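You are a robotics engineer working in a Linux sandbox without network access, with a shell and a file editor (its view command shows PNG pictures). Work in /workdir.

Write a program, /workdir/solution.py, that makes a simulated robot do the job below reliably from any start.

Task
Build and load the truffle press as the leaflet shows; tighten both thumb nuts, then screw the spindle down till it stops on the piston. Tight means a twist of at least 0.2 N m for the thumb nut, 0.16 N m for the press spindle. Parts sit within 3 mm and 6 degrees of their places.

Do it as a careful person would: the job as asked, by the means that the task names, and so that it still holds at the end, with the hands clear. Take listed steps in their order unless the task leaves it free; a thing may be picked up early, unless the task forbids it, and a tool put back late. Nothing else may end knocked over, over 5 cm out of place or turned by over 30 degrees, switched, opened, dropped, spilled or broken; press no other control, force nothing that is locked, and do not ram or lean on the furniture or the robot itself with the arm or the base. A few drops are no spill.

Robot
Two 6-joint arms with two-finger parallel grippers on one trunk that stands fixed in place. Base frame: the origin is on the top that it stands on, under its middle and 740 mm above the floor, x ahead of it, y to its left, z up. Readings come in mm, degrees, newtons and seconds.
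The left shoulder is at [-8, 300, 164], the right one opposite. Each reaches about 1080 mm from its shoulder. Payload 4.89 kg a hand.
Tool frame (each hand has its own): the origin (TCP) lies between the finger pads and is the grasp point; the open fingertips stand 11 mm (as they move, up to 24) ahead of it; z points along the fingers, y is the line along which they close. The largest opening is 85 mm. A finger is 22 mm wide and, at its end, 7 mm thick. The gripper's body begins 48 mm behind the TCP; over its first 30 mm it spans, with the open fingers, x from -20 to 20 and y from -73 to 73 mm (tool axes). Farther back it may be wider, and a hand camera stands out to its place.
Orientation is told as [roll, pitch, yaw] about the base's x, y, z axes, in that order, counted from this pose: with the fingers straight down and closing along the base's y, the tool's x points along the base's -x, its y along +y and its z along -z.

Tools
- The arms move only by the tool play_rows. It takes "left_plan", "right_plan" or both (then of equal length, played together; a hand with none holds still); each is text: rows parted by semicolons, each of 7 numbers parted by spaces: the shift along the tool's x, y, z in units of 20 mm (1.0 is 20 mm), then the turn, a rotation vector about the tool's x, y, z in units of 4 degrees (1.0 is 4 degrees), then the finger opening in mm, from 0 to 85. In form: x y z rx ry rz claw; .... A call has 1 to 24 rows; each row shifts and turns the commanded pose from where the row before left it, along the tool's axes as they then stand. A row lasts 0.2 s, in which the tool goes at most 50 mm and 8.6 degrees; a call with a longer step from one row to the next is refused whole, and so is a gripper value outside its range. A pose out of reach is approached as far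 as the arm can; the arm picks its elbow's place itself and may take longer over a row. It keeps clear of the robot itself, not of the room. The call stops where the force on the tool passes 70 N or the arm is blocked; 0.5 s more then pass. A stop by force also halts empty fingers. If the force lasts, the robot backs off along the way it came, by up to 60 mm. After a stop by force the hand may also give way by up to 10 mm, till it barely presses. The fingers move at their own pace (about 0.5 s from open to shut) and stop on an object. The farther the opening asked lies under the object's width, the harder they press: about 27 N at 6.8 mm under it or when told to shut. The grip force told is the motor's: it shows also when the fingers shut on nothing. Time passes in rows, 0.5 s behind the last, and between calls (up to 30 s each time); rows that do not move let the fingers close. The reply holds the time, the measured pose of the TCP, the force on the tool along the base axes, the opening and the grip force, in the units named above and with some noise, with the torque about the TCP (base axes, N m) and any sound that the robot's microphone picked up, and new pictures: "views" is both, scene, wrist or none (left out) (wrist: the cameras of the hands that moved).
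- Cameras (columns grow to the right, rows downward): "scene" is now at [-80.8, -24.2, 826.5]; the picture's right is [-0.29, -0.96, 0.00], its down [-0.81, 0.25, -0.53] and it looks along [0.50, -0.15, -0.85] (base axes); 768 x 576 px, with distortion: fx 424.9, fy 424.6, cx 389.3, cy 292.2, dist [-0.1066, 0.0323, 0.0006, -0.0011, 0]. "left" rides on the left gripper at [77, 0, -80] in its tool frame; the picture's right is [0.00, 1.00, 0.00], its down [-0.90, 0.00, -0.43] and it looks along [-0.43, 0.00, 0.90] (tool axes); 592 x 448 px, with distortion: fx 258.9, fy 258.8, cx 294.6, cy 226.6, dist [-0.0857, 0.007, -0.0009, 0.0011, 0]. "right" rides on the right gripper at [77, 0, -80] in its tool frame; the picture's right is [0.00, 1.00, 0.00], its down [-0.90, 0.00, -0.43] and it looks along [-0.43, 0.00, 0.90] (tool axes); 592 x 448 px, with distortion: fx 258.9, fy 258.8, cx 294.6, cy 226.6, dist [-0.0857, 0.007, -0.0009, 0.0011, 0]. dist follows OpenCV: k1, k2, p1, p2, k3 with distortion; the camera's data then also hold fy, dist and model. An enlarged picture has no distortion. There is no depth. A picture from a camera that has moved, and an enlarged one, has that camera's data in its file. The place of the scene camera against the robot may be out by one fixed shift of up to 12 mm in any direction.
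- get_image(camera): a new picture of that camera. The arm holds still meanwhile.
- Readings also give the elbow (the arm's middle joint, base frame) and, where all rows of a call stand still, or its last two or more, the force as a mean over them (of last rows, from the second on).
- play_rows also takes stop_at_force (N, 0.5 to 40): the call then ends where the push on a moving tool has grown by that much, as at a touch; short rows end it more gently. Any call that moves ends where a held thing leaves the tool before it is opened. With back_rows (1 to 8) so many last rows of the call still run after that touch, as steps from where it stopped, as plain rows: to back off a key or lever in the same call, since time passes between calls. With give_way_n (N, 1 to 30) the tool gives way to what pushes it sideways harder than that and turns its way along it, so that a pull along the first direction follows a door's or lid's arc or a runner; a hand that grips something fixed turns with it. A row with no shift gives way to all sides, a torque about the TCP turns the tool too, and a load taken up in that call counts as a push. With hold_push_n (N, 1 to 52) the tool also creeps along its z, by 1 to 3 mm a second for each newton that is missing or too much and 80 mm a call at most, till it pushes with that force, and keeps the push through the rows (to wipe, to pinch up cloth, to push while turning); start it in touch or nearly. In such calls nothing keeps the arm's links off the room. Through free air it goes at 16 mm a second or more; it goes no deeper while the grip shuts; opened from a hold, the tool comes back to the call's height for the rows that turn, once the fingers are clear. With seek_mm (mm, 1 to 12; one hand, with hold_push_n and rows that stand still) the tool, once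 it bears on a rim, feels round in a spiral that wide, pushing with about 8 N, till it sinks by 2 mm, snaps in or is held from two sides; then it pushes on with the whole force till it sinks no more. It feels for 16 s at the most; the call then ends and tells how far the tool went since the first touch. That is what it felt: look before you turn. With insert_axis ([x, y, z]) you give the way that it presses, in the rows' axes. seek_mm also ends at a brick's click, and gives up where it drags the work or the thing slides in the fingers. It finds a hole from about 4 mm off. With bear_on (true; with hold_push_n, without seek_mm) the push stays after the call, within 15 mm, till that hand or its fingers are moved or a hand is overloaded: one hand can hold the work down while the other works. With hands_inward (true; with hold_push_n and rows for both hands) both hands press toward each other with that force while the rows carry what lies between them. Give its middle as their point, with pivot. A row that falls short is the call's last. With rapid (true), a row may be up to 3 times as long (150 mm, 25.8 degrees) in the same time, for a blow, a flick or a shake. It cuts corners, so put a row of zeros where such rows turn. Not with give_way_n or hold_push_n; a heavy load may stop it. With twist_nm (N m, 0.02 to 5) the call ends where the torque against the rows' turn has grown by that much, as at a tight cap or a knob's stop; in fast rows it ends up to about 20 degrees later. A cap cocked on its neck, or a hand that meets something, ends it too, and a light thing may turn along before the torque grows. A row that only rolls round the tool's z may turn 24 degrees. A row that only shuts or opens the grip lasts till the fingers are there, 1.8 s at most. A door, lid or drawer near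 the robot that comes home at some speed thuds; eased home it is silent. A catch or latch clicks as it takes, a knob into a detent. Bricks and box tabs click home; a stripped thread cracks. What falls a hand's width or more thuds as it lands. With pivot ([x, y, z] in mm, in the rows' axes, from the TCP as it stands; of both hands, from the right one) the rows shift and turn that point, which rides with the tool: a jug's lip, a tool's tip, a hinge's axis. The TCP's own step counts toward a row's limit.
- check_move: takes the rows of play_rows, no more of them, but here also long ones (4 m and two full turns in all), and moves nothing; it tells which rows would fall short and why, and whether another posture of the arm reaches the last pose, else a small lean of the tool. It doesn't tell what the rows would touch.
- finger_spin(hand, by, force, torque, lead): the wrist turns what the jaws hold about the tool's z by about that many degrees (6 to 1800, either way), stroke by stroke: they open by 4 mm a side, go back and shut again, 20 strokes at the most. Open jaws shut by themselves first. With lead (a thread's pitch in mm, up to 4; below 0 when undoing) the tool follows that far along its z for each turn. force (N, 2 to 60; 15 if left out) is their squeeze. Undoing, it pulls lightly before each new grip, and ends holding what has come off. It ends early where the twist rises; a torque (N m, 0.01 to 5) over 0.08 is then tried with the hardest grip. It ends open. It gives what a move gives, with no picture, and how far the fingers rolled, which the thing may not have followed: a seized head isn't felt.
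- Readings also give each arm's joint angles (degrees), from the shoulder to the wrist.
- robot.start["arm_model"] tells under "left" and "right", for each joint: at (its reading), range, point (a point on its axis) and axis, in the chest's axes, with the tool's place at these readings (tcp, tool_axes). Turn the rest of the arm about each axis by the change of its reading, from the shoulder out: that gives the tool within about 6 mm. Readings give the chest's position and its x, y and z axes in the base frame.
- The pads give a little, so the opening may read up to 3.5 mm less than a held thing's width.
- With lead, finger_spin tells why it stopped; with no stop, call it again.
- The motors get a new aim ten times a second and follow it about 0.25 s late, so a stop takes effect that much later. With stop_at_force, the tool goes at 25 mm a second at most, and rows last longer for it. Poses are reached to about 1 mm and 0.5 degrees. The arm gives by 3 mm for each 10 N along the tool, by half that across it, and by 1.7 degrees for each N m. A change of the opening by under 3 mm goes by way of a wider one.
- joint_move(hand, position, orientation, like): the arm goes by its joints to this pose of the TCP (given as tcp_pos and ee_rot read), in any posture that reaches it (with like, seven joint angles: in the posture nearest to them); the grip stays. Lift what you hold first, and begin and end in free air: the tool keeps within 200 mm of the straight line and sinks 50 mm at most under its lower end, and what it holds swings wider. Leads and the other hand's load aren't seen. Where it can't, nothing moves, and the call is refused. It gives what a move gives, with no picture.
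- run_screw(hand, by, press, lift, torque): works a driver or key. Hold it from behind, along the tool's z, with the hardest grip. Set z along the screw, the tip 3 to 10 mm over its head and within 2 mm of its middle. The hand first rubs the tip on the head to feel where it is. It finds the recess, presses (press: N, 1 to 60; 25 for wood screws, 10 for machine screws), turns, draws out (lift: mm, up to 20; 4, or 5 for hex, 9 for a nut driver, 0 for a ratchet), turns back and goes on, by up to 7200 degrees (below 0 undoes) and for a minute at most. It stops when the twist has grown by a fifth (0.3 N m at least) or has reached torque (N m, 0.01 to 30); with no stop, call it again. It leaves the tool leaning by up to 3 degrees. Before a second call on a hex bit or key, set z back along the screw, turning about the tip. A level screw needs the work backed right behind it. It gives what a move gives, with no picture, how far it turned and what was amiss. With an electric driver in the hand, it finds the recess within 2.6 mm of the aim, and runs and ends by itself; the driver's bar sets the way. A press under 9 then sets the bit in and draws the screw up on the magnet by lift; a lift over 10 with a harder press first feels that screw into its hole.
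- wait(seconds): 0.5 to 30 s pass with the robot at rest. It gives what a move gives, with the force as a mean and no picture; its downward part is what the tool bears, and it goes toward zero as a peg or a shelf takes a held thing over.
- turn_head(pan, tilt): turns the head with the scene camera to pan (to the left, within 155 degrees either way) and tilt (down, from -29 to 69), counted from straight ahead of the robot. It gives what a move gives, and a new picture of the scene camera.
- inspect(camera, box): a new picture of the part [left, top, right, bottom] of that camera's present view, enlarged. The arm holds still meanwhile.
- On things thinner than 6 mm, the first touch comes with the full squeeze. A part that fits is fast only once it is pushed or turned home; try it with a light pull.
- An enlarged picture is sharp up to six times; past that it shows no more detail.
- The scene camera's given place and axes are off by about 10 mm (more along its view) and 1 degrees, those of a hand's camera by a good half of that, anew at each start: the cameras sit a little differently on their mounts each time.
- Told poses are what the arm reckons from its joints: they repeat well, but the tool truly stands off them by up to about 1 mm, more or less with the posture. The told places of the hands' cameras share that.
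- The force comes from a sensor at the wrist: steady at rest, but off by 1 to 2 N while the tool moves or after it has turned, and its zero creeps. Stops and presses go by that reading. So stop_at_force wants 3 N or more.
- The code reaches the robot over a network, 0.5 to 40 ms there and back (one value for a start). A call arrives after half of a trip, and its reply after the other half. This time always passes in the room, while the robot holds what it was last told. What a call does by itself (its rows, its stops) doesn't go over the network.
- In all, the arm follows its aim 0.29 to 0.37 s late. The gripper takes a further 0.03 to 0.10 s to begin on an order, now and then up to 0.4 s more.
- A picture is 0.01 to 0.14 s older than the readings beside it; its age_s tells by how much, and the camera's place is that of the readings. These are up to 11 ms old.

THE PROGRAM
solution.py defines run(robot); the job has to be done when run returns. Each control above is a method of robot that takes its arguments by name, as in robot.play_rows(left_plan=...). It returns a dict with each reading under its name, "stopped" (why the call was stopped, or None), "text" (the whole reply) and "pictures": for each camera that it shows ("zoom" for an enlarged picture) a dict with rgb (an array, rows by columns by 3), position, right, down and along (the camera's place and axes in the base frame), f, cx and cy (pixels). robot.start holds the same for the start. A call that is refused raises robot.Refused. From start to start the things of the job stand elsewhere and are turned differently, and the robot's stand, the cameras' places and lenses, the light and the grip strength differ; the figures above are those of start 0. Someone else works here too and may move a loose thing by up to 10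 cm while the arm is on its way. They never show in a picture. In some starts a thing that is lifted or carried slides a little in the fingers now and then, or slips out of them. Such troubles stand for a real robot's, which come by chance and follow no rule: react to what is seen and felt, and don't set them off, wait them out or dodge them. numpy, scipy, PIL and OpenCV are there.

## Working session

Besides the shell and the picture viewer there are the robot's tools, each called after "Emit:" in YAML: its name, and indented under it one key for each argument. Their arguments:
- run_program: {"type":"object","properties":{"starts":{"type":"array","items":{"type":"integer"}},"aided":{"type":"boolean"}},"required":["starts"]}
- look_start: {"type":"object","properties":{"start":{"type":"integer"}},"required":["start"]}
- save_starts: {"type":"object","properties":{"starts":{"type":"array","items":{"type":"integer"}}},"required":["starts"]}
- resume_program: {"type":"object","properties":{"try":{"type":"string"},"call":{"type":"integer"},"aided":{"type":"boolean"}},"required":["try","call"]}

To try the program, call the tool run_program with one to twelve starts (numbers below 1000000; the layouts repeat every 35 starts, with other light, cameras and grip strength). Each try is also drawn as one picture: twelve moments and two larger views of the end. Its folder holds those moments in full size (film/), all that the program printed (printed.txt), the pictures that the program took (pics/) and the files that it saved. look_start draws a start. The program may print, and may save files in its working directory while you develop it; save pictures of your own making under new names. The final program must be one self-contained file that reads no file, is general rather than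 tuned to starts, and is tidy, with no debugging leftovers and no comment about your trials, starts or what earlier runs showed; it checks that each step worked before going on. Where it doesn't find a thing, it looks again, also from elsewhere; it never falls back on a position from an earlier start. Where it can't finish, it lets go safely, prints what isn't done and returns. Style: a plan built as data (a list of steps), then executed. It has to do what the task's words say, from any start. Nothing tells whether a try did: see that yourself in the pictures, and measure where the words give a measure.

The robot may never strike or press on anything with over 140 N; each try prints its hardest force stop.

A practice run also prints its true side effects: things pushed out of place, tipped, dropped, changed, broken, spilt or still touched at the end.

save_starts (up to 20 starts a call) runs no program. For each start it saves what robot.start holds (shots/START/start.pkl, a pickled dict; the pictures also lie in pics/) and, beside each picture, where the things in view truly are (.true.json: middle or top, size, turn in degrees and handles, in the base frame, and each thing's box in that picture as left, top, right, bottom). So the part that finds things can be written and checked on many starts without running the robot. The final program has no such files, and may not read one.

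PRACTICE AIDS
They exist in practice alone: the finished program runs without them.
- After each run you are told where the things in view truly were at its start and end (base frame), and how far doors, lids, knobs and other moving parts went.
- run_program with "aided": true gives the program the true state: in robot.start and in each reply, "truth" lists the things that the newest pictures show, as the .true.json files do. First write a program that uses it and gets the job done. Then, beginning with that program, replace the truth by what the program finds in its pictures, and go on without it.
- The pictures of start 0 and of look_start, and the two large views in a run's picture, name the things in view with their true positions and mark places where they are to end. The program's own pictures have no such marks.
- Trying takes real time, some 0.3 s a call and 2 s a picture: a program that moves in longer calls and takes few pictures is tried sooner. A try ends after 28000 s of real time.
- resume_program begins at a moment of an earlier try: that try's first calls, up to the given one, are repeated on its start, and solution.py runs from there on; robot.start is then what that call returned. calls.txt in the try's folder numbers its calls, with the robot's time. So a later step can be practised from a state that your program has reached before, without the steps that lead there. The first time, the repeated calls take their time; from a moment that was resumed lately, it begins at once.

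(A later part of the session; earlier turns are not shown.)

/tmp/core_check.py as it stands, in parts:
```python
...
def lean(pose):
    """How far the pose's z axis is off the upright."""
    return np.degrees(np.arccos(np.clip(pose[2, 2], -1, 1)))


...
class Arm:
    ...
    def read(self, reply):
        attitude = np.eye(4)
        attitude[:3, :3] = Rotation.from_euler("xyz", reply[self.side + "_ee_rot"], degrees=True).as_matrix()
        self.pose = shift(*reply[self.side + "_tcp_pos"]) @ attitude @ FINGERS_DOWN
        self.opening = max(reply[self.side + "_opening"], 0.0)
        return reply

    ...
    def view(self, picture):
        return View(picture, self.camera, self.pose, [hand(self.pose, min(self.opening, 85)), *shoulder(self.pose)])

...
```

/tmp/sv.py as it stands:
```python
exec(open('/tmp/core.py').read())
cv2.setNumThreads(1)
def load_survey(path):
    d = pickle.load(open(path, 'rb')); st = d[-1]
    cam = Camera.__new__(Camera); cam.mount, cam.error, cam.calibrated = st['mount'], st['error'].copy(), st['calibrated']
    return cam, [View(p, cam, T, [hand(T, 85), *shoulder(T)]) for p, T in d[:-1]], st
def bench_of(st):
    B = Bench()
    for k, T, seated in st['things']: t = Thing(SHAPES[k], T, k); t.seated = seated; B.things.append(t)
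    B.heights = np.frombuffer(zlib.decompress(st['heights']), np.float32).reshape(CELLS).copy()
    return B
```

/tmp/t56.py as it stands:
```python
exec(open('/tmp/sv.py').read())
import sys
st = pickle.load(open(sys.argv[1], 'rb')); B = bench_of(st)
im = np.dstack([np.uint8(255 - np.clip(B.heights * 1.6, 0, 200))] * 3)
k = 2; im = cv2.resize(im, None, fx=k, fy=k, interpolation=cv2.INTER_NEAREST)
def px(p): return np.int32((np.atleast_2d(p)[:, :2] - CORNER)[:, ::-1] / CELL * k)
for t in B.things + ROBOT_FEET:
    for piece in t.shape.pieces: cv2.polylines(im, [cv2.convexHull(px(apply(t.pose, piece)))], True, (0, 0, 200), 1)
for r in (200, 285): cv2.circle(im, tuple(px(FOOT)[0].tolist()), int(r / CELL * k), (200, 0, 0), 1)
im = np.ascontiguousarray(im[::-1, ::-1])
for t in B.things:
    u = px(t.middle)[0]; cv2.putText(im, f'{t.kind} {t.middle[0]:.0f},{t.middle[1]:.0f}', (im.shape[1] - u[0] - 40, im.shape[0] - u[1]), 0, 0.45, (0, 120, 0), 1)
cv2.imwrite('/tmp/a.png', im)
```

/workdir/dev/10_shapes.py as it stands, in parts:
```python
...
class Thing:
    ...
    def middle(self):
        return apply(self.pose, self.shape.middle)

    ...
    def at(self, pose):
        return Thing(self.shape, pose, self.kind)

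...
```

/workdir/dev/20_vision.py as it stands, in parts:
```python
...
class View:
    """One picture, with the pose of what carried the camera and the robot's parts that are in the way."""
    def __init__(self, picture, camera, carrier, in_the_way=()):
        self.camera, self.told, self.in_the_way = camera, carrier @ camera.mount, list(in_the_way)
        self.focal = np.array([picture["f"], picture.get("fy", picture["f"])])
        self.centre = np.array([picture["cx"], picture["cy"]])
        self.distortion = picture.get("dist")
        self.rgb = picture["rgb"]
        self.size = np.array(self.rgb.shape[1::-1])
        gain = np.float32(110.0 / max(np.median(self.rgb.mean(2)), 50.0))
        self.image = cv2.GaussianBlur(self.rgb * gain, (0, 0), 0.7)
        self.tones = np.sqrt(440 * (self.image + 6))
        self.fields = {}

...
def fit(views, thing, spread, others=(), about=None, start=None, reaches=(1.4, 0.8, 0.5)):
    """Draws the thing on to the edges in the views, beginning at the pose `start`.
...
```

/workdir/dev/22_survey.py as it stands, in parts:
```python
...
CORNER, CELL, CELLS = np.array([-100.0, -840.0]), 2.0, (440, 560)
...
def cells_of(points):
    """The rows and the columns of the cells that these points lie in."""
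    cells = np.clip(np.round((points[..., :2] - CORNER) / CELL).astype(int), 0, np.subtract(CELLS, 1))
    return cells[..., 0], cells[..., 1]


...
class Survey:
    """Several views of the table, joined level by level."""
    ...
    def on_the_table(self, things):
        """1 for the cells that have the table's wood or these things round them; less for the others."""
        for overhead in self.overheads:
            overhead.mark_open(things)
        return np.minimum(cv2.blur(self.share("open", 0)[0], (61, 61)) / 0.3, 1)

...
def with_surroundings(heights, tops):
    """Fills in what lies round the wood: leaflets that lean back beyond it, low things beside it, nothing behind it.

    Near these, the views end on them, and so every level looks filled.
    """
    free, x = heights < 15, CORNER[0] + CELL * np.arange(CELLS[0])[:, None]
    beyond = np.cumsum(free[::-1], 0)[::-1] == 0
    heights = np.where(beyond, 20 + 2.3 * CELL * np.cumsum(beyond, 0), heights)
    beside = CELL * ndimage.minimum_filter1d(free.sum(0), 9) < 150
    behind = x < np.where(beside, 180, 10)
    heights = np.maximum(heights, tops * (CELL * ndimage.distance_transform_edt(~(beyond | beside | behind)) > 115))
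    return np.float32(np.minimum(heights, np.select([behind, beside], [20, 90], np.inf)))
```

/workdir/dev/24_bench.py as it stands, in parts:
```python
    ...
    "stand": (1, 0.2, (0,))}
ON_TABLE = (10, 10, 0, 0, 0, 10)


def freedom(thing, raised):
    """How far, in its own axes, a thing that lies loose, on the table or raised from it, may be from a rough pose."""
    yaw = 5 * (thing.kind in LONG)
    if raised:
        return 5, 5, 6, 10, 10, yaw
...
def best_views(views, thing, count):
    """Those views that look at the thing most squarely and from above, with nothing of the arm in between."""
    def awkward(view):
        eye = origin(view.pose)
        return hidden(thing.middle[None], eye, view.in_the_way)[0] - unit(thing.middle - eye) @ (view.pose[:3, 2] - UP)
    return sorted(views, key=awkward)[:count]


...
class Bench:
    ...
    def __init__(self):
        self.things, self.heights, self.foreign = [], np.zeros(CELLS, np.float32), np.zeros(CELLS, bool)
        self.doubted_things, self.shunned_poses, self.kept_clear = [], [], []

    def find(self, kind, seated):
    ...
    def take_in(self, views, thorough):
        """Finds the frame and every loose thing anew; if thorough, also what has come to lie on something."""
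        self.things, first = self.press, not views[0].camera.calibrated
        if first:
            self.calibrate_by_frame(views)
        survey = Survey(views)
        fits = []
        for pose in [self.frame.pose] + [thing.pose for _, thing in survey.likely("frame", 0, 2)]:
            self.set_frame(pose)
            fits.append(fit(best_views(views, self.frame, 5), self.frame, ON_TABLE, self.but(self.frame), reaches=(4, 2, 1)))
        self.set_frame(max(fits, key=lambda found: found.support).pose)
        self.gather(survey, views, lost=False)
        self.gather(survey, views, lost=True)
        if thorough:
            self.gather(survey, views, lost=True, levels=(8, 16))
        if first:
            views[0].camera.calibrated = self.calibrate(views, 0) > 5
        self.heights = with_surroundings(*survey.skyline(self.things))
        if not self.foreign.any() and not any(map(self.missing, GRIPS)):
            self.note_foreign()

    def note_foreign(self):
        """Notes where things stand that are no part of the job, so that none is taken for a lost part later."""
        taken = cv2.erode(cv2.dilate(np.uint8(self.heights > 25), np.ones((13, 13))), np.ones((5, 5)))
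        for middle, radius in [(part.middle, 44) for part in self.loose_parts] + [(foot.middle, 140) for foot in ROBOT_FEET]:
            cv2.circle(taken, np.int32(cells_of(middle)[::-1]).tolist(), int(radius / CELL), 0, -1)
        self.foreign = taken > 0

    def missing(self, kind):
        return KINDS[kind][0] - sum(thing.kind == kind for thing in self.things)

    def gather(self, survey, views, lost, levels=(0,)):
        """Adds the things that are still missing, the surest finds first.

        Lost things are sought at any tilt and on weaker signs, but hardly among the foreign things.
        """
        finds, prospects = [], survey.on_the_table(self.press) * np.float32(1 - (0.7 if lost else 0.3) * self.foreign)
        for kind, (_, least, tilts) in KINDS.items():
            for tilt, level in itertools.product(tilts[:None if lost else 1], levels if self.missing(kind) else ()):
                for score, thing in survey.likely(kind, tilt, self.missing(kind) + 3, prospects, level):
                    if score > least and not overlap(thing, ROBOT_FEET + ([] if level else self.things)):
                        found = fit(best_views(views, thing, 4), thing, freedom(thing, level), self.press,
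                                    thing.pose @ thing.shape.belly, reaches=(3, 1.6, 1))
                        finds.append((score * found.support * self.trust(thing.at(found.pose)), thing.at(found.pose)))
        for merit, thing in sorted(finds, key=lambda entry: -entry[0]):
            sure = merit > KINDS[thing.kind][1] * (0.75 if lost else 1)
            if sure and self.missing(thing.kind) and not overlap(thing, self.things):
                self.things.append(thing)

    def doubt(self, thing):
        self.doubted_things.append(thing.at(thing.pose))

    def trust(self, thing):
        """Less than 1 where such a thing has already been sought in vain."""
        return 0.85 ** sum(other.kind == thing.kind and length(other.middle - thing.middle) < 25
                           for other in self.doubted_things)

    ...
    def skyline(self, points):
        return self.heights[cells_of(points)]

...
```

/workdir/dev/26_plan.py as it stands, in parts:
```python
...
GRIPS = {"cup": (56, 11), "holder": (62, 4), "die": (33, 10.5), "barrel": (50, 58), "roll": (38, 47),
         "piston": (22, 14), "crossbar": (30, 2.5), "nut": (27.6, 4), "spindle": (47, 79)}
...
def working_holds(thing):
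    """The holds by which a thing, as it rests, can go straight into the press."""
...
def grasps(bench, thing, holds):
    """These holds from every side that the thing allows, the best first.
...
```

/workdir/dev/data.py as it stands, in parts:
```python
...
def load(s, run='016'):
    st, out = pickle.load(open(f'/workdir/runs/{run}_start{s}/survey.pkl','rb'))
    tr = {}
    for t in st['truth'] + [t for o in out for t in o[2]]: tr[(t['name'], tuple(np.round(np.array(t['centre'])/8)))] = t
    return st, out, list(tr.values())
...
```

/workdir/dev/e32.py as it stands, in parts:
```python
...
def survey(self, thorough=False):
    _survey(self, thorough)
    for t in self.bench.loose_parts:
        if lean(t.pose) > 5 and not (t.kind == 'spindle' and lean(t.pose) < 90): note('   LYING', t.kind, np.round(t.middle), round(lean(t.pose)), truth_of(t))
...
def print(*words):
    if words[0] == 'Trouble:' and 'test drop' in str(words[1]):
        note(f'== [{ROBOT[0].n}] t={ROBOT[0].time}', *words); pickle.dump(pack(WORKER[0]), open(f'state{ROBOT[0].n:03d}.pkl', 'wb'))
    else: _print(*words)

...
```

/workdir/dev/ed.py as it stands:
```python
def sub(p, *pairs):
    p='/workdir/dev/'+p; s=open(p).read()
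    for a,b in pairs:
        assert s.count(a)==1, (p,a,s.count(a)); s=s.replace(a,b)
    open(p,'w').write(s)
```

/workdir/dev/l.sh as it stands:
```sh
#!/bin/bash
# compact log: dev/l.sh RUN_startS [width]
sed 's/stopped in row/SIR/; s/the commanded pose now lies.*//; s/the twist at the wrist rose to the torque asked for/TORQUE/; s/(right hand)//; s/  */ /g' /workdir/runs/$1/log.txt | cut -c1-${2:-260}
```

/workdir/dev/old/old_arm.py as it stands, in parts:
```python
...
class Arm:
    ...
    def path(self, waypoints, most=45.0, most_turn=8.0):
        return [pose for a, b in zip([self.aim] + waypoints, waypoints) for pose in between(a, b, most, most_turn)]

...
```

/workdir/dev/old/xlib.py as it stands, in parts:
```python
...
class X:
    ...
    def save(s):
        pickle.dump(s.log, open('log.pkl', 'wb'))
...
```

View /tmp/a.png

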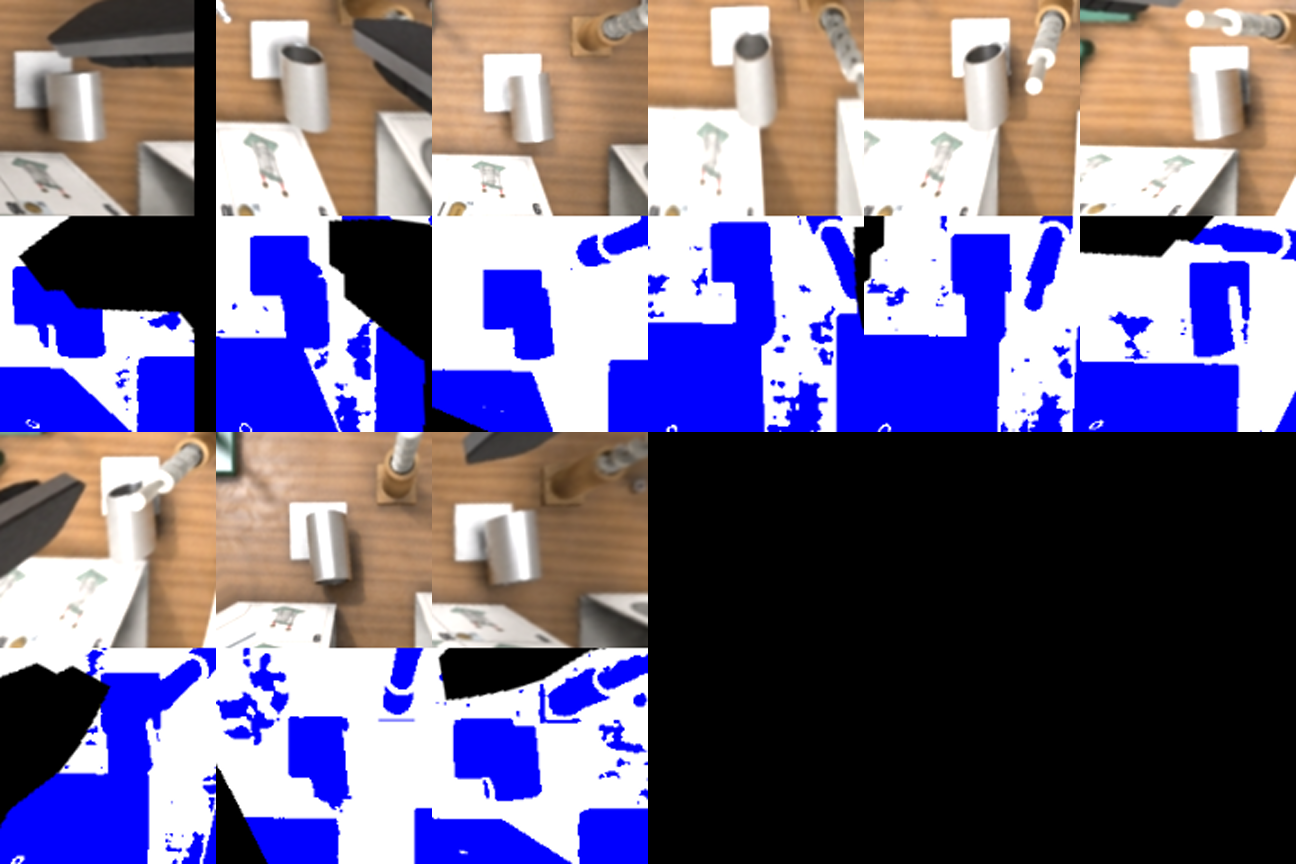

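```bash
cd /workdir; sed -n 110,215p dev/20_vision.py | grep -n -A42 "^def fit" | head -70; cat > /tmp/p4.py <<'E'
exec(open('/workdir/dev/ed.py').read())
sub('20_vision.py', ('''        self.camera, self.told, self.in_the_way = camera, carrier @ camera.mount, list(in_the_way)
''', '''        self.makings = picture, camera, carrier, in_the_way
        self.camera, self.told, self.in_the_way = camera, carrier @ camera.mount, list(in_the_way)
'''))
sub('24_bench.py', ('''        self.doubted_things, self.shunned_poses, self.kept_clear = [], [], []
''', '''        self.first_pictures, self.doubted_things, self.shunned_poses, self.kept_clear = [], [], [], []
'''), ('''        """Finds the frame and every loose thing anew; if thorough, also what has come to lie on something."""
''', '''        """Finds the frame and every loose thing anew; if thorough, also what lies on or among other things."""
'''), ('''        self.gather(survey, views, lost=False)
        self.gather(survey, views, lost=True)
        if thorough:
            self.gather(survey, views, lost=True, levels=(8, 16))
''', '''        for hunt in HUNTS + THOROUGH_HUNTS * thorough:
            self.gather(survey, views, *hunt)
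'''), ('''            self.note_foreign()

    def note_foreign(self):
''', '''            self.note_foreign(views)

    def note_foreign(self, views):
'''), ('''        self.foreign = taken > 0
''', '''        self.foreign, self.first_pictures = taken > 0, [view.makings for view in views]
'''), ('''    def gather(self, survey, views, lost, levels=(0,)):
        """Adds the things that are still missing, the surest finds first.

        Lost things are sought at any tilt and on weaker signs, but hardly among the foreign things.
        """
        finds, prospects = [], survey.on_the_table(self.press) * np.float32(1 - (0.7 if lost else 0.3) * self.foreign)
''', '''    def gather(self, survey, views, lost, levels, among_foreign):
        """Adds the things that are still missing, the surest finds first."""
        finds, prospects = [], survey.on_the_table(self.press) * np.float32(np.where(self.foreign, among_foreign, 1))
'''), ('''                        found = fit(best_views(views, thing, 4), thing, freedom(thing, level), self.press,
                                    thing.pose @ thing.shape.belly, reaches=(3, 1.6, 1))
                        finds.append((score * found.support * self.trust(thing.at(found.pose)), thing.at(found.pose)))
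''', '''                        found = self.refine(views, thing, level)
                        thing = thing.at(found.pose)
                        finds.append((score * (found.support - self.shown_before(thing)) * self.trust(thing), thing))
'''), ('''    def doubt(self, thing):
''', '''    def refine(self, views, thing, level):
        return fit(best_views(views, thing, 4), thing, freedom(thing, level), self.press,
                   thing.pose @ thing.shape.belly, reaches=(3, 1.6, 1))

    def shown_before(self, thing):
        """For a find among the foreign things: the share of its edges that they alone showed there at first."""
        if not self.foreign[cells_of(thing.middle)]:
            return 0.0
        return self.refine([View(*makings) for makings in self.first_pictures], thing, 0).support

    def doubt(self, thing):
'''), ('''ON_TABLE = (10, 10, 0, 0, 0, 10)
''', '''ON_TABLE = (10, 10, 0, 0, 0, 10)

# Each hunt for what is still missing: whether at any tilt and on weaker signs, at which levels over the table,
# and how much a sign counts where foreign things stand.
HUNTS = [(False, (0,), 0.7), (True, (0,), 0.3)]
THOROUGH_HUNTS = [(True, (0, 4), 1.0), (True, (8, 16), 0.3)]
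'''))
E
python3 /tmp/p4.py; cat > /tmp/u8.py <<'E'
exec(open('/tmp/sv.py').read())
import sys
from multiprocessing import Pool
def one(path):
    cam, views, st = load_survey(path); B = bench_of(st); B.foreign = np.frombuffer(zlib.decompress(st['foreign']), bool).reshape(CELLS).copy()
    first = sorted(glob.glob(os.path.dirname(path) + '/survey0*.pkl'))[0]
    c0, v0, _ = load_survey(first); c0.error = cam.error; B.first_pictures = [v.makings for v in v0]; del v0
    out = [path]; sb = B.shown_before; ref = B.refine; last = [0]
    def refine(views, thing, level):
        f = ref(views, thing, level); last.append(f.support); return f
    def shown(thing):
        now = last[-1]; r = sb(thing)
        if r and now - r > 0.12: out.append(f'    {thing.kind} {np.round(thing.middle)} t{lean(thing.pose):.0f} now {now:.2f} before {r:.2f}')
        return r
    B.refine, B.shown_before = refine, shown
    t0 = time.time(); B.take_in(views, True)
    out.append(f'  {time.time()-t0:.0f}s missing {[k for k in GRIPS if B.missing(k)]} ' + '; '.join(f"{t.kind} {np.round(t.middle).astype(int)} t{lean(t.pose):.0f}" for t in B.loose_parts if lean(t.pose) > 10 and t.kind != 'spindle' or B.foreign[cells_of(t.middle)]))
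    return '\n'.join(out)
with Pool(2) as p:
    for r in p.imap(one, sys.argv[1:]): print(r, flush=True)
E
time python3 /tmp/u8.py runs/043_start60/survey{446,498}.pkl runs/043_start42/survey{463,513}.pkl runs/041_start60/survey{434,780}.pkl runs/041_start45/survey{651,805}.pkl runs/041_start66/survey{285,439}.pkl runs/041_start69/survey{316,526}.pkl
```

```text
87:def fit(views, thing, spread, others=(), about=None, start=None, reaches=(1.4, 0.8, 0.5)):
88-    """Draws the thing on to the edges in the views, beginning at the pose `start`.
89-
90-    `spread` is how far it may be from its present pose, as six numbers in the axes of `about`.
91-    The support is the share of its visible edges that the views show where they should be.
92-    """
93-    about = thing.pose @ shift(*thing.shape.middle) if about is None else about
94-    start, own = thing.pose if start is None else start, inverse(about) @ thing.pose
95-    values = difference(about, start @ inverse(own)) * (np.asarray(spread) > 0)
96-    outlines = [(view, *outline(view, thing.at(start), others)) for view in views]
97-    outlines = [entry for entry in outlines if len(entry[1]) >= 12]
98-    if not outlines:
99-        return Fit(start, 0.0, [])
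100-    for reach in reaches:
101-        marks = [trace(*entry, about @ step(values) @ own, reach) for entry in outlines]
102-        noise = np.concatenate([np.full(len(m.points), np.hypot(reach / 4, m.scale / 4)) for m in marks])
103-        weights = np.concatenate([m.weights for m in marks])
104-        values = solve(lambda v: np.concatenate([misses(m, about @ step(v) @ own) for m in marks]),
105-                       values, spread, weights / 4, noise)
106-    pose = about @ step(values) @ own
runs/043_start60/survey446.pkl
    barrel [ 541. -251.   29.] t89 now 0.63 before 0.11
    barrel [ 541. -251.   29.] t89 now 0.63 before 0.11
    barrel [ 542. -273.   28.] t94 now 0.24 before 0.12
  35s missing [] barrel [ 541 -251   29] t89
runs/043_start60/survey498.pkl
    barrel [ 542. -252.   28.] t89 now 0.62 before 0.11
    barrel [ 542. -252.   29.] t89 now 0.62 before 0.10
  37s missing [] barrel [ 542 -252   29] t89
runs/043_start42/survey463.pkl
    barrel [502. -16.  29.] t90 now 0.68 before 0.11
    barrel [502. -16.  29.] t91 now 0.68 before 0.11
  34s missing [] barrel [502 -16  29] t91
runs/043_start42/survey513.pkl
    barrel [501. -16.  29.] t90 now 0.69 before 0.11
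    barrel [502. -16.  30.] t91 now 0.68 before 0.11
    barrel [502. -35.  28.] t91 now 0.28 before 0.14
  35s missing [] barrel [501 -16  29] t90
runs/041_start60/survey434.pkl
    piston [487. 242.  21.] t9 now 0.34 before 0.18
  62s missing ['piston'] 
runs/041_start60/survey780.pkl
    nut [ 393. -762.    8.] t0 now 0.62 before 0.05
    piston [486. 245.  18.] t7 now 0.34 before 0.16
    nut [ 393. -762.    8.] t0 now 0.62 before 0.05
    nut [ 393. -761.    9.] t5 now 0.50 before 0.05
    nut [ 394. -762.    8.] t180 now 0.62 before 0.06
    nut [ 393. -761.    9.] t175 now 0.61 before 0.05
  76s missing ['piston'] nut [ 394 -762    8] t180
runs/041_start45/survey651.pkl
  43s missing ['barrel'] 
runs/041_start45/survey805.pkl
  43s missing ['barrel'] 
runs/041_start66/survey285.pkl
  53s missing ['barrel'] 
runs/041_start66/survey439.pkl
  53s missing ['barrel'] 
runs/041_start69/survey316.pkl
  77s missing ['piston'] 
runs/041_start69/survey526.pkl
  77s missing ['piston'] 
real	5m24.117s
user	9m42.668s
sys	0m12.665s
```

```bash
cd /workdir; dev/l.sh 043_start45 190 | grep -B7 "in the way of the fingers" | grep -v SURVEY; dev/l.sh 043_start68 190 | grep -B7 "Trouble: what the hand" | grep -v SURVEY; python3 /tmp/t56.py runs/043_start45/state213.pkl
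```

```text
 [205] 363.6 play_r13 [185.7 -62.3 330.2] [0.1 0.1 10.1] F[0.4 0.0 0.2] M[0.01 0.04 -0.01] o84.8 g0.0 
 LYING barrel [ 568. -397. 27.] 90 err [-0.35 0.42 1.56] true tilt 90 yaw 0.0
 [208] 399.0 play_r24 [567.2 -402.7 110.4] [-0.2 -20.5 -90.1] F[-3.7 1.3 -3.3] M[-0.29 -0.49 0.23] o72.0 g0.0 
 FIT[210] barrel s0.59 d[-0.93 2.84 -0.95 1.56 -0.16 0. ] at [ 568.54 -437.52 29.6 91.84 0. 179.78] err [ 0.69 -0.54 3.32] true tilt 90 yaw 0.0
 [212] 401.2 play_r3 [568.4 -403.1 85.3] [0.1 -22.0 -90.2] F[-4.0 1.3 -3.1] M[-0.26 -0.54 0.26] o72.0 g0.0 
 [213] 404.5 play_r14 {'stop_at_force': 6} [568.7 -403.1 42.6] [0.2 -22.0 -90.2] F[0.5 0.5 -0.6] M[-0.11 0.08 -0.06] o72.0 g0.2 SIR 14 : TOUCH; 
== [213] t=404.5 Trouble: something is in the way of the fingers at the barrel
--
 LYING barrel [ 568. -396. 26.] 89 err [-0.15 0.56 0.53] true tilt 90 yaw 0.0
 [269] 517.3 play_r24 [568.8 -396.0 267.4] [0.1 10.5 -90.1] F[0.6 -0.1 -0.3] M[-0.01 0.09 0.01] o72.0 g0.0 
 [270] 519.5 play_r8 [568.8 -396.1 109.2] [0.1 10.5 -90.0] F[0.3 0.1 -0.6] M[-0.02 0.04 0.04] o72.0 g0.0 
 FIT[272] barrel s0.73 d[-1.18 -0.91 -0.94 0.51 0.23 0. ] at [ 568.99 -437.36 24.08 89.75 0. -179.83] err [ 0.87 -0.37 -0.74] true tilt 90 yaw 0.0
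 [274] 521.7 play_r3 [569.5 -397.6 78.5] [0.1 10.5 -90.0] F[0.2 0.3 -0.4] M[-0.05 0.04 0.02] o72.0 g0.0 
 [275] 524.5 play_r13 {'stop_at_force': 6} [569.5 -397.5 43.2] [0.1 10.5 -90.1] F[0.3 -0.4 -0.1] M[0.07 0.05 -0.01] o72.0 g0.1 SIR 11 : TOUCH; 
== [275] t=524.5 Trouble: something is in the way of the fingers at the barrel
 [191] 387.7 play_r10 [256.8 -70.2 145.4] [0.9 0.7 0.1] F[-1.2 0.0 0.1] M[0.02 -0.18 0.04] o60.5 g0.2 
 FIT[193] roll s0.78 d[-0.49 0.8 -0. -0. 0. -0. ] at [254.72 -67.78 0.61 0.96 0.87 0.01] err [-0.67 0.74 0.6 ] true tilt 180 yaw 117.0
 [195] 389.4 play_r4 [256.4 -69.1 91.0] [0.9 0.7 0.1] F[-0.7 0.5 0.4] M[-0.07 -0.09 0.03] o60.5 g0.0 
 [196] 391.5 play_r7 {'stop_at_force': 6} [256.5 -69.5 71.0] [0.9 0.7 0.1] F[-0.2 0.1 0.2] M[-0.03 -0.07 0.0] o60.5 g0.0 
 [197] 393.4 play_r2 [256.5 -69.4 71.2] [1.0 0.7 0.1] F[-1.0 -0.2 2.7] M[-0.01 -0.08 0.0] o38.4 g43.1 
 SETDOWN roll 1
 [199] 395.8 play_r12 [259.7 -61.2 144.5] [0.1 0.2 18.1] F[-0.2 0.4 -0.5] M[-0.06 -0.07 0.03] o0.0 g30.3 SIR 9 : the held thing left the tool; the commanded pose is now the measured one
== [199] t=395.8 Trouble: what the hand held has slipped out
--
 [564] 1023.5 play_r23 [426.9 -475.6 109.5] [23.3 29.9 -37.5] F[-0.8 -0.4 0.4] M[0.01 -0.03 -0.09] o61.1 g0.0 
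 FIT[566] barrel s0.78 d[ 0.44 0.63 -0.87 2.69 -1.09 -0. ] at [ 443.8 -490.61 23.6 90.59 -0.03 -140.06] err [ 0.12 0.05 -1.82] true tilt 90 yaw -139.0
 [568] 1025.2 play_r2 [427.7 -475.9 93.9] [22.7 27.6 -38.9] F[-0.7 -0.7 -0.2] M[0.12 0.02 -0.07] o61.1 g0.1 
 [569] 1029.3 play_r17 {'stop_at_force': 6} [426.7 -475.1 33.4] [22.7 27.6 -38.9] F[-0.1 0.2 0.2] M[-0.05 -0.02 -0.01] o61.1 g0.0 
 [570] 1030.6 play_r2 [426.7 -475.2 33.4] [22.7 27.6 -38.9] F[-0.1 0.4 0.1] M[-0.05 -0.01 0.0] o49.3 g42.9 
 SETDOWN barrel 91
 [572] 1034.4 play_r24 [405.6 -456.0 152.9] [9.9 27.0 -42.9] F[-0.1 0.4 0.8] M[-0.1 -0.05 -0.01] o0.0 g34.8 SIR 9 : the held thing left the tool; the commanded pose is now the measured one
== [572] t=1034.4 Trouble: what the hand held has slipped out
```

View /tmp/a.png

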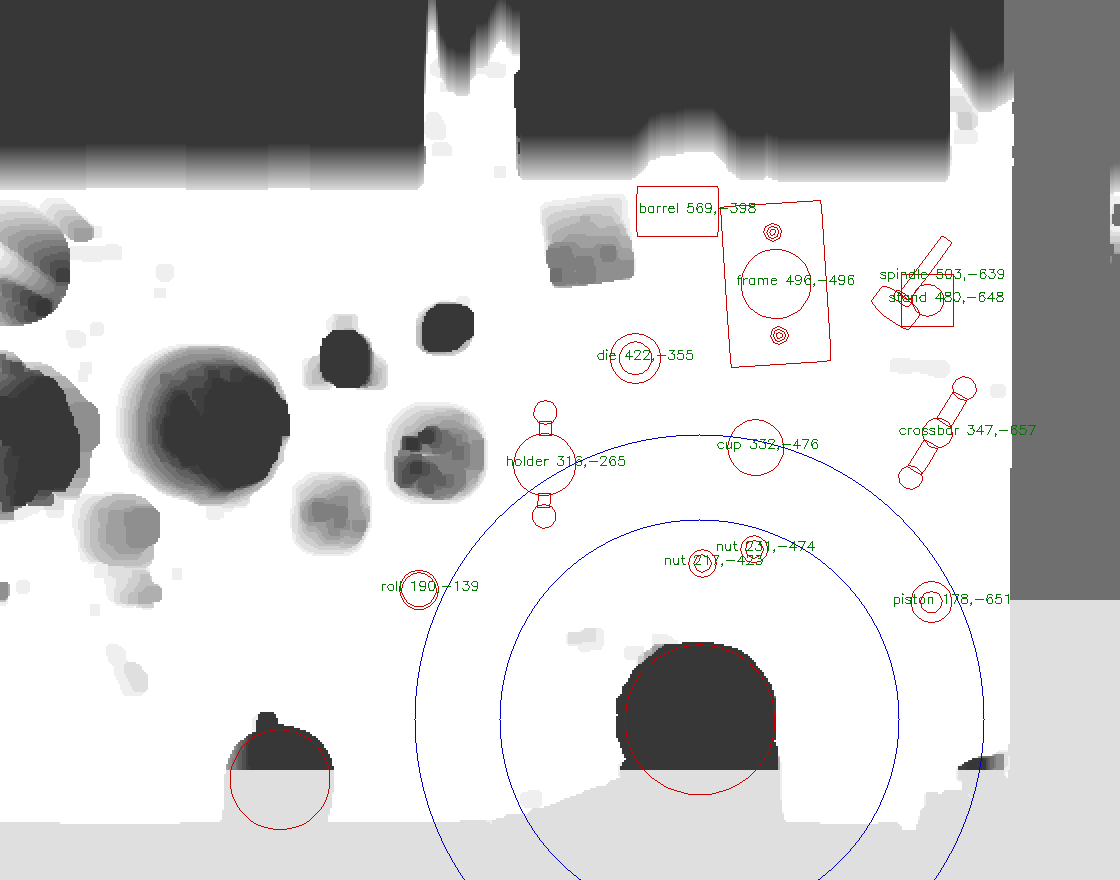

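```bash
cd /workdir; python3 - <<'E'
exec(open('/workdir/dev/ed.py').read())
sub('24_bench.py', ("[(part.middle, 44) for part in self.loose_parts]", "[(thing.middle, 44) for thing in self.things]"))
E
cat > /tmp/u9.py <<'E'
exec(open('/tmp/sv.py').read())
import sys
from multiprocessing import Pool
def one(path):
    cam, views, st = load_survey(path)
    d = os.path.dirname(path); n = int(path.split('survey')[1][:-4])
    nxt = min((int(f.split('state')[1][:-4]), f) for f in glob.glob(d + '/state*.pkl') if int(f.split('state')[1][:-4]) >= n)[1]
    st = pickle.load(open(nxt, 'rb')); B = bench_of(st); cam.error = st['error']
    h, tops = Survey(views).skyline(B.things); maps = with_surroundings(h, tops * 0), with_surroundings(h, tops)
    out = []
    for th in B.loose_parts:
        c = []
        for m in maps:
            B.heights = m; G = grasps(B, th, working_holds(th)); c.append(G[0].cost if G else 99)
        if c[1] > c[0] + 0.7: out.append(f'{th.kind} {np.round(th.middle[:2])} {c[0]:.1f}->{c[1]:.1f}')
    return path[5:-4] + ' ' + '; '.join(out)
with Pool(2) as p:
    for r in p.imap(one, sys.argv[1:]): print(r, flush=True)
E
time python3 /tmp/u9.py $(for d in runs/035_* runs/036_* runs/037_* runs/041_start{37,45} runs/043_start42 runs/034_*; do ls $d/survey0*.pkl 2>/dev/null | head -1; done)
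```

```text
035_start20/survey061 
035_start21/survey034 
035_start22/survey034 
035_start23/survey034 
035_start24/survey034 
035_start85/survey055 holder [ 376. -134.] 0.1->20.3
036_start25/survey034 
036_start26/survey034 
036_start27/survey034 
036_start28/survey034 
036_start29/survey034 
036_start57/survey034 
037_start30/survey037 
037_start31/survey037 
037_start32/survey037 
037_start33/survey037 
037_start34/survey037 
037_start62/survey037 roll [ 546. -182.] 0.1->15.7
041_start37/survey037 
041_start45/survey037 
043_start42/survey037 
034_start36/survey064 
034_start48/survey034 
034_start50/survey034 holder [ 376. -134.] 0.1->20.3
034_start74/survey034 
034_start88/survey034 
034_start89/survey034 
real	2m13.974s
user	3m44.614s
sys	0m5.890s
```

```bash
cd /workdir; python3 /tmp/u4.py runs/035_start85/survey055.pkl runs/034_start50/survey034.pkl runs/037_start62/survey037.pkl; python3 -c "
from PIL import Image
im=Image.open('/tmp/a.png'); m=Image.new('RGB',(1500,500))
for k in range(3): m.paste(im.crop((500*k+50,20,500*k+300,270)).resize((500,500),0),(500*k,0))
m.save('/tmp/a.png')"
```

```text
(no output)
```

View /tmp/a.png

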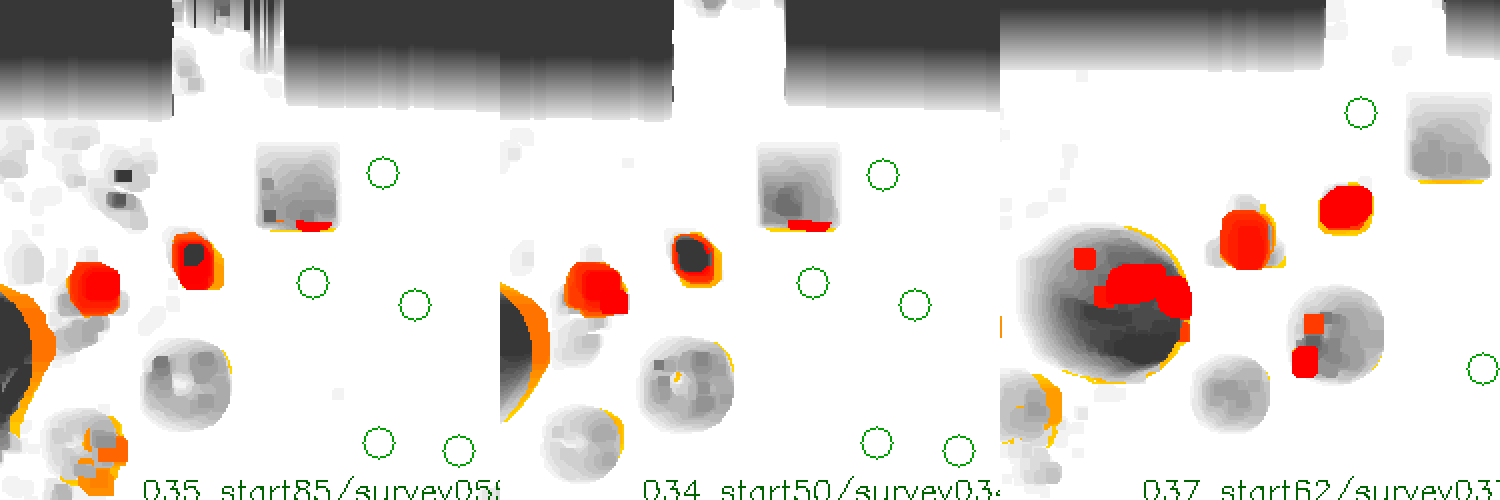

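```bash
cd /workdir; python3 - <<'E'
exec(open('/workdir/dev/ed.py').read())
sub('22_survey.py', ('''    heights = np.maximum(heights, tops * (CELL * ndimage.distance_transform_edt(~(beyond | beside | behind)) > 115))
''', '''    well_inside = CELL * ndimage.distance_transform_edt(~(beyond | beside | behind)) > 135
    heights = np.maximum(heights, np.minimum(tops, 160) * well_inside)
'''))
E
python3 /tmp/u9.py runs/035_start85/survey055.pkl runs/034_start50/survey034.pkl runs/037_start62/survey037.pkl runs/036_start27/survey034.pkl;  python3 /tmp/u4.py runs/035_start85/survey055.pkl runs/034_start50/survey034.pkl runs/037_start62/survey037.pkl runs/041_start60/survey780.pkl runs/041_start{66,69}/survey037.pkl
```

```text
035_start85/survey055 
034_start50/survey034 
037_start62/survey037 
036_start27/survey034 
```

View /tmp/a.png

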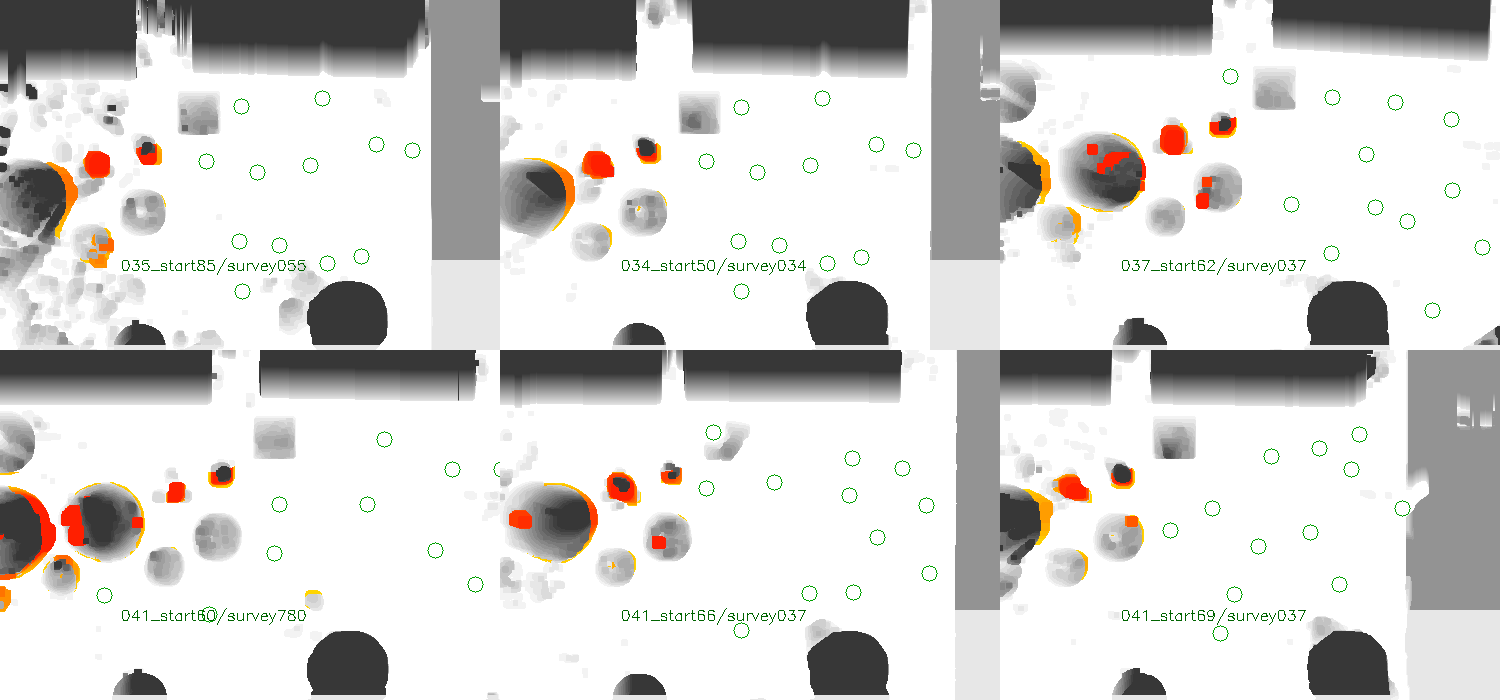

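```bash
cd /workdir; ls; ls dev dev/old; cat dev/build.sh; wc -l dev/[0-9]*.py
```

```text
__pycache__
dev
pics
runs
shots
solution.py
start0
dev:
00_head.py
10_shapes.py
20_vision.py
22_survey.py
24_bench.py
25_reach.py
26_plan.py
30_arm.py
40_job.py
90_run.py
build.sh
core.py
data.py
dbg.py
drops.sh
e20.py
e21.py
e22.py
e23.py
e30.py
e31.py
e32.py
ed.py
fl.py
hooks.py
l.sh
mont.py
old
p.sh
sky.py
x.sh

dev/old:
00_head.py
10_shapes.py
20_vision.py
22_survey.py
24_bench.py
25_reach.py
26_plan.py
30_arm.py
40_job.py
90_run.py
c10
c10b
c11a
c6
c7
c8
c9
e1.py
e10.py
e11.py
e12.py
e13.py
e2.py
e3.py
e4.py
e5.py
e6.py
e7.py
e8.py
e9.py
hooks.py
old_arm.py
solution_040.py
vis0.py
xa.py
xlib.py
#!/bin/bash
# the finished program
cd /workdir; cat dev/[0-9]*.py > solution.py; python3 -m py_compile solution.py
   96 dev/00_head.py
  197 dev/10_shapes.py
  248 dev/20_vision.py
  194 dev/22_survey.py
  198 dev/24_bench.py
   72 dev/25_reach.py
  392 dev/26_plan.py
  109 dev/30_arm.py
  446 dev/40_job.py
   37 dev/90_run.py
 1989 total
```

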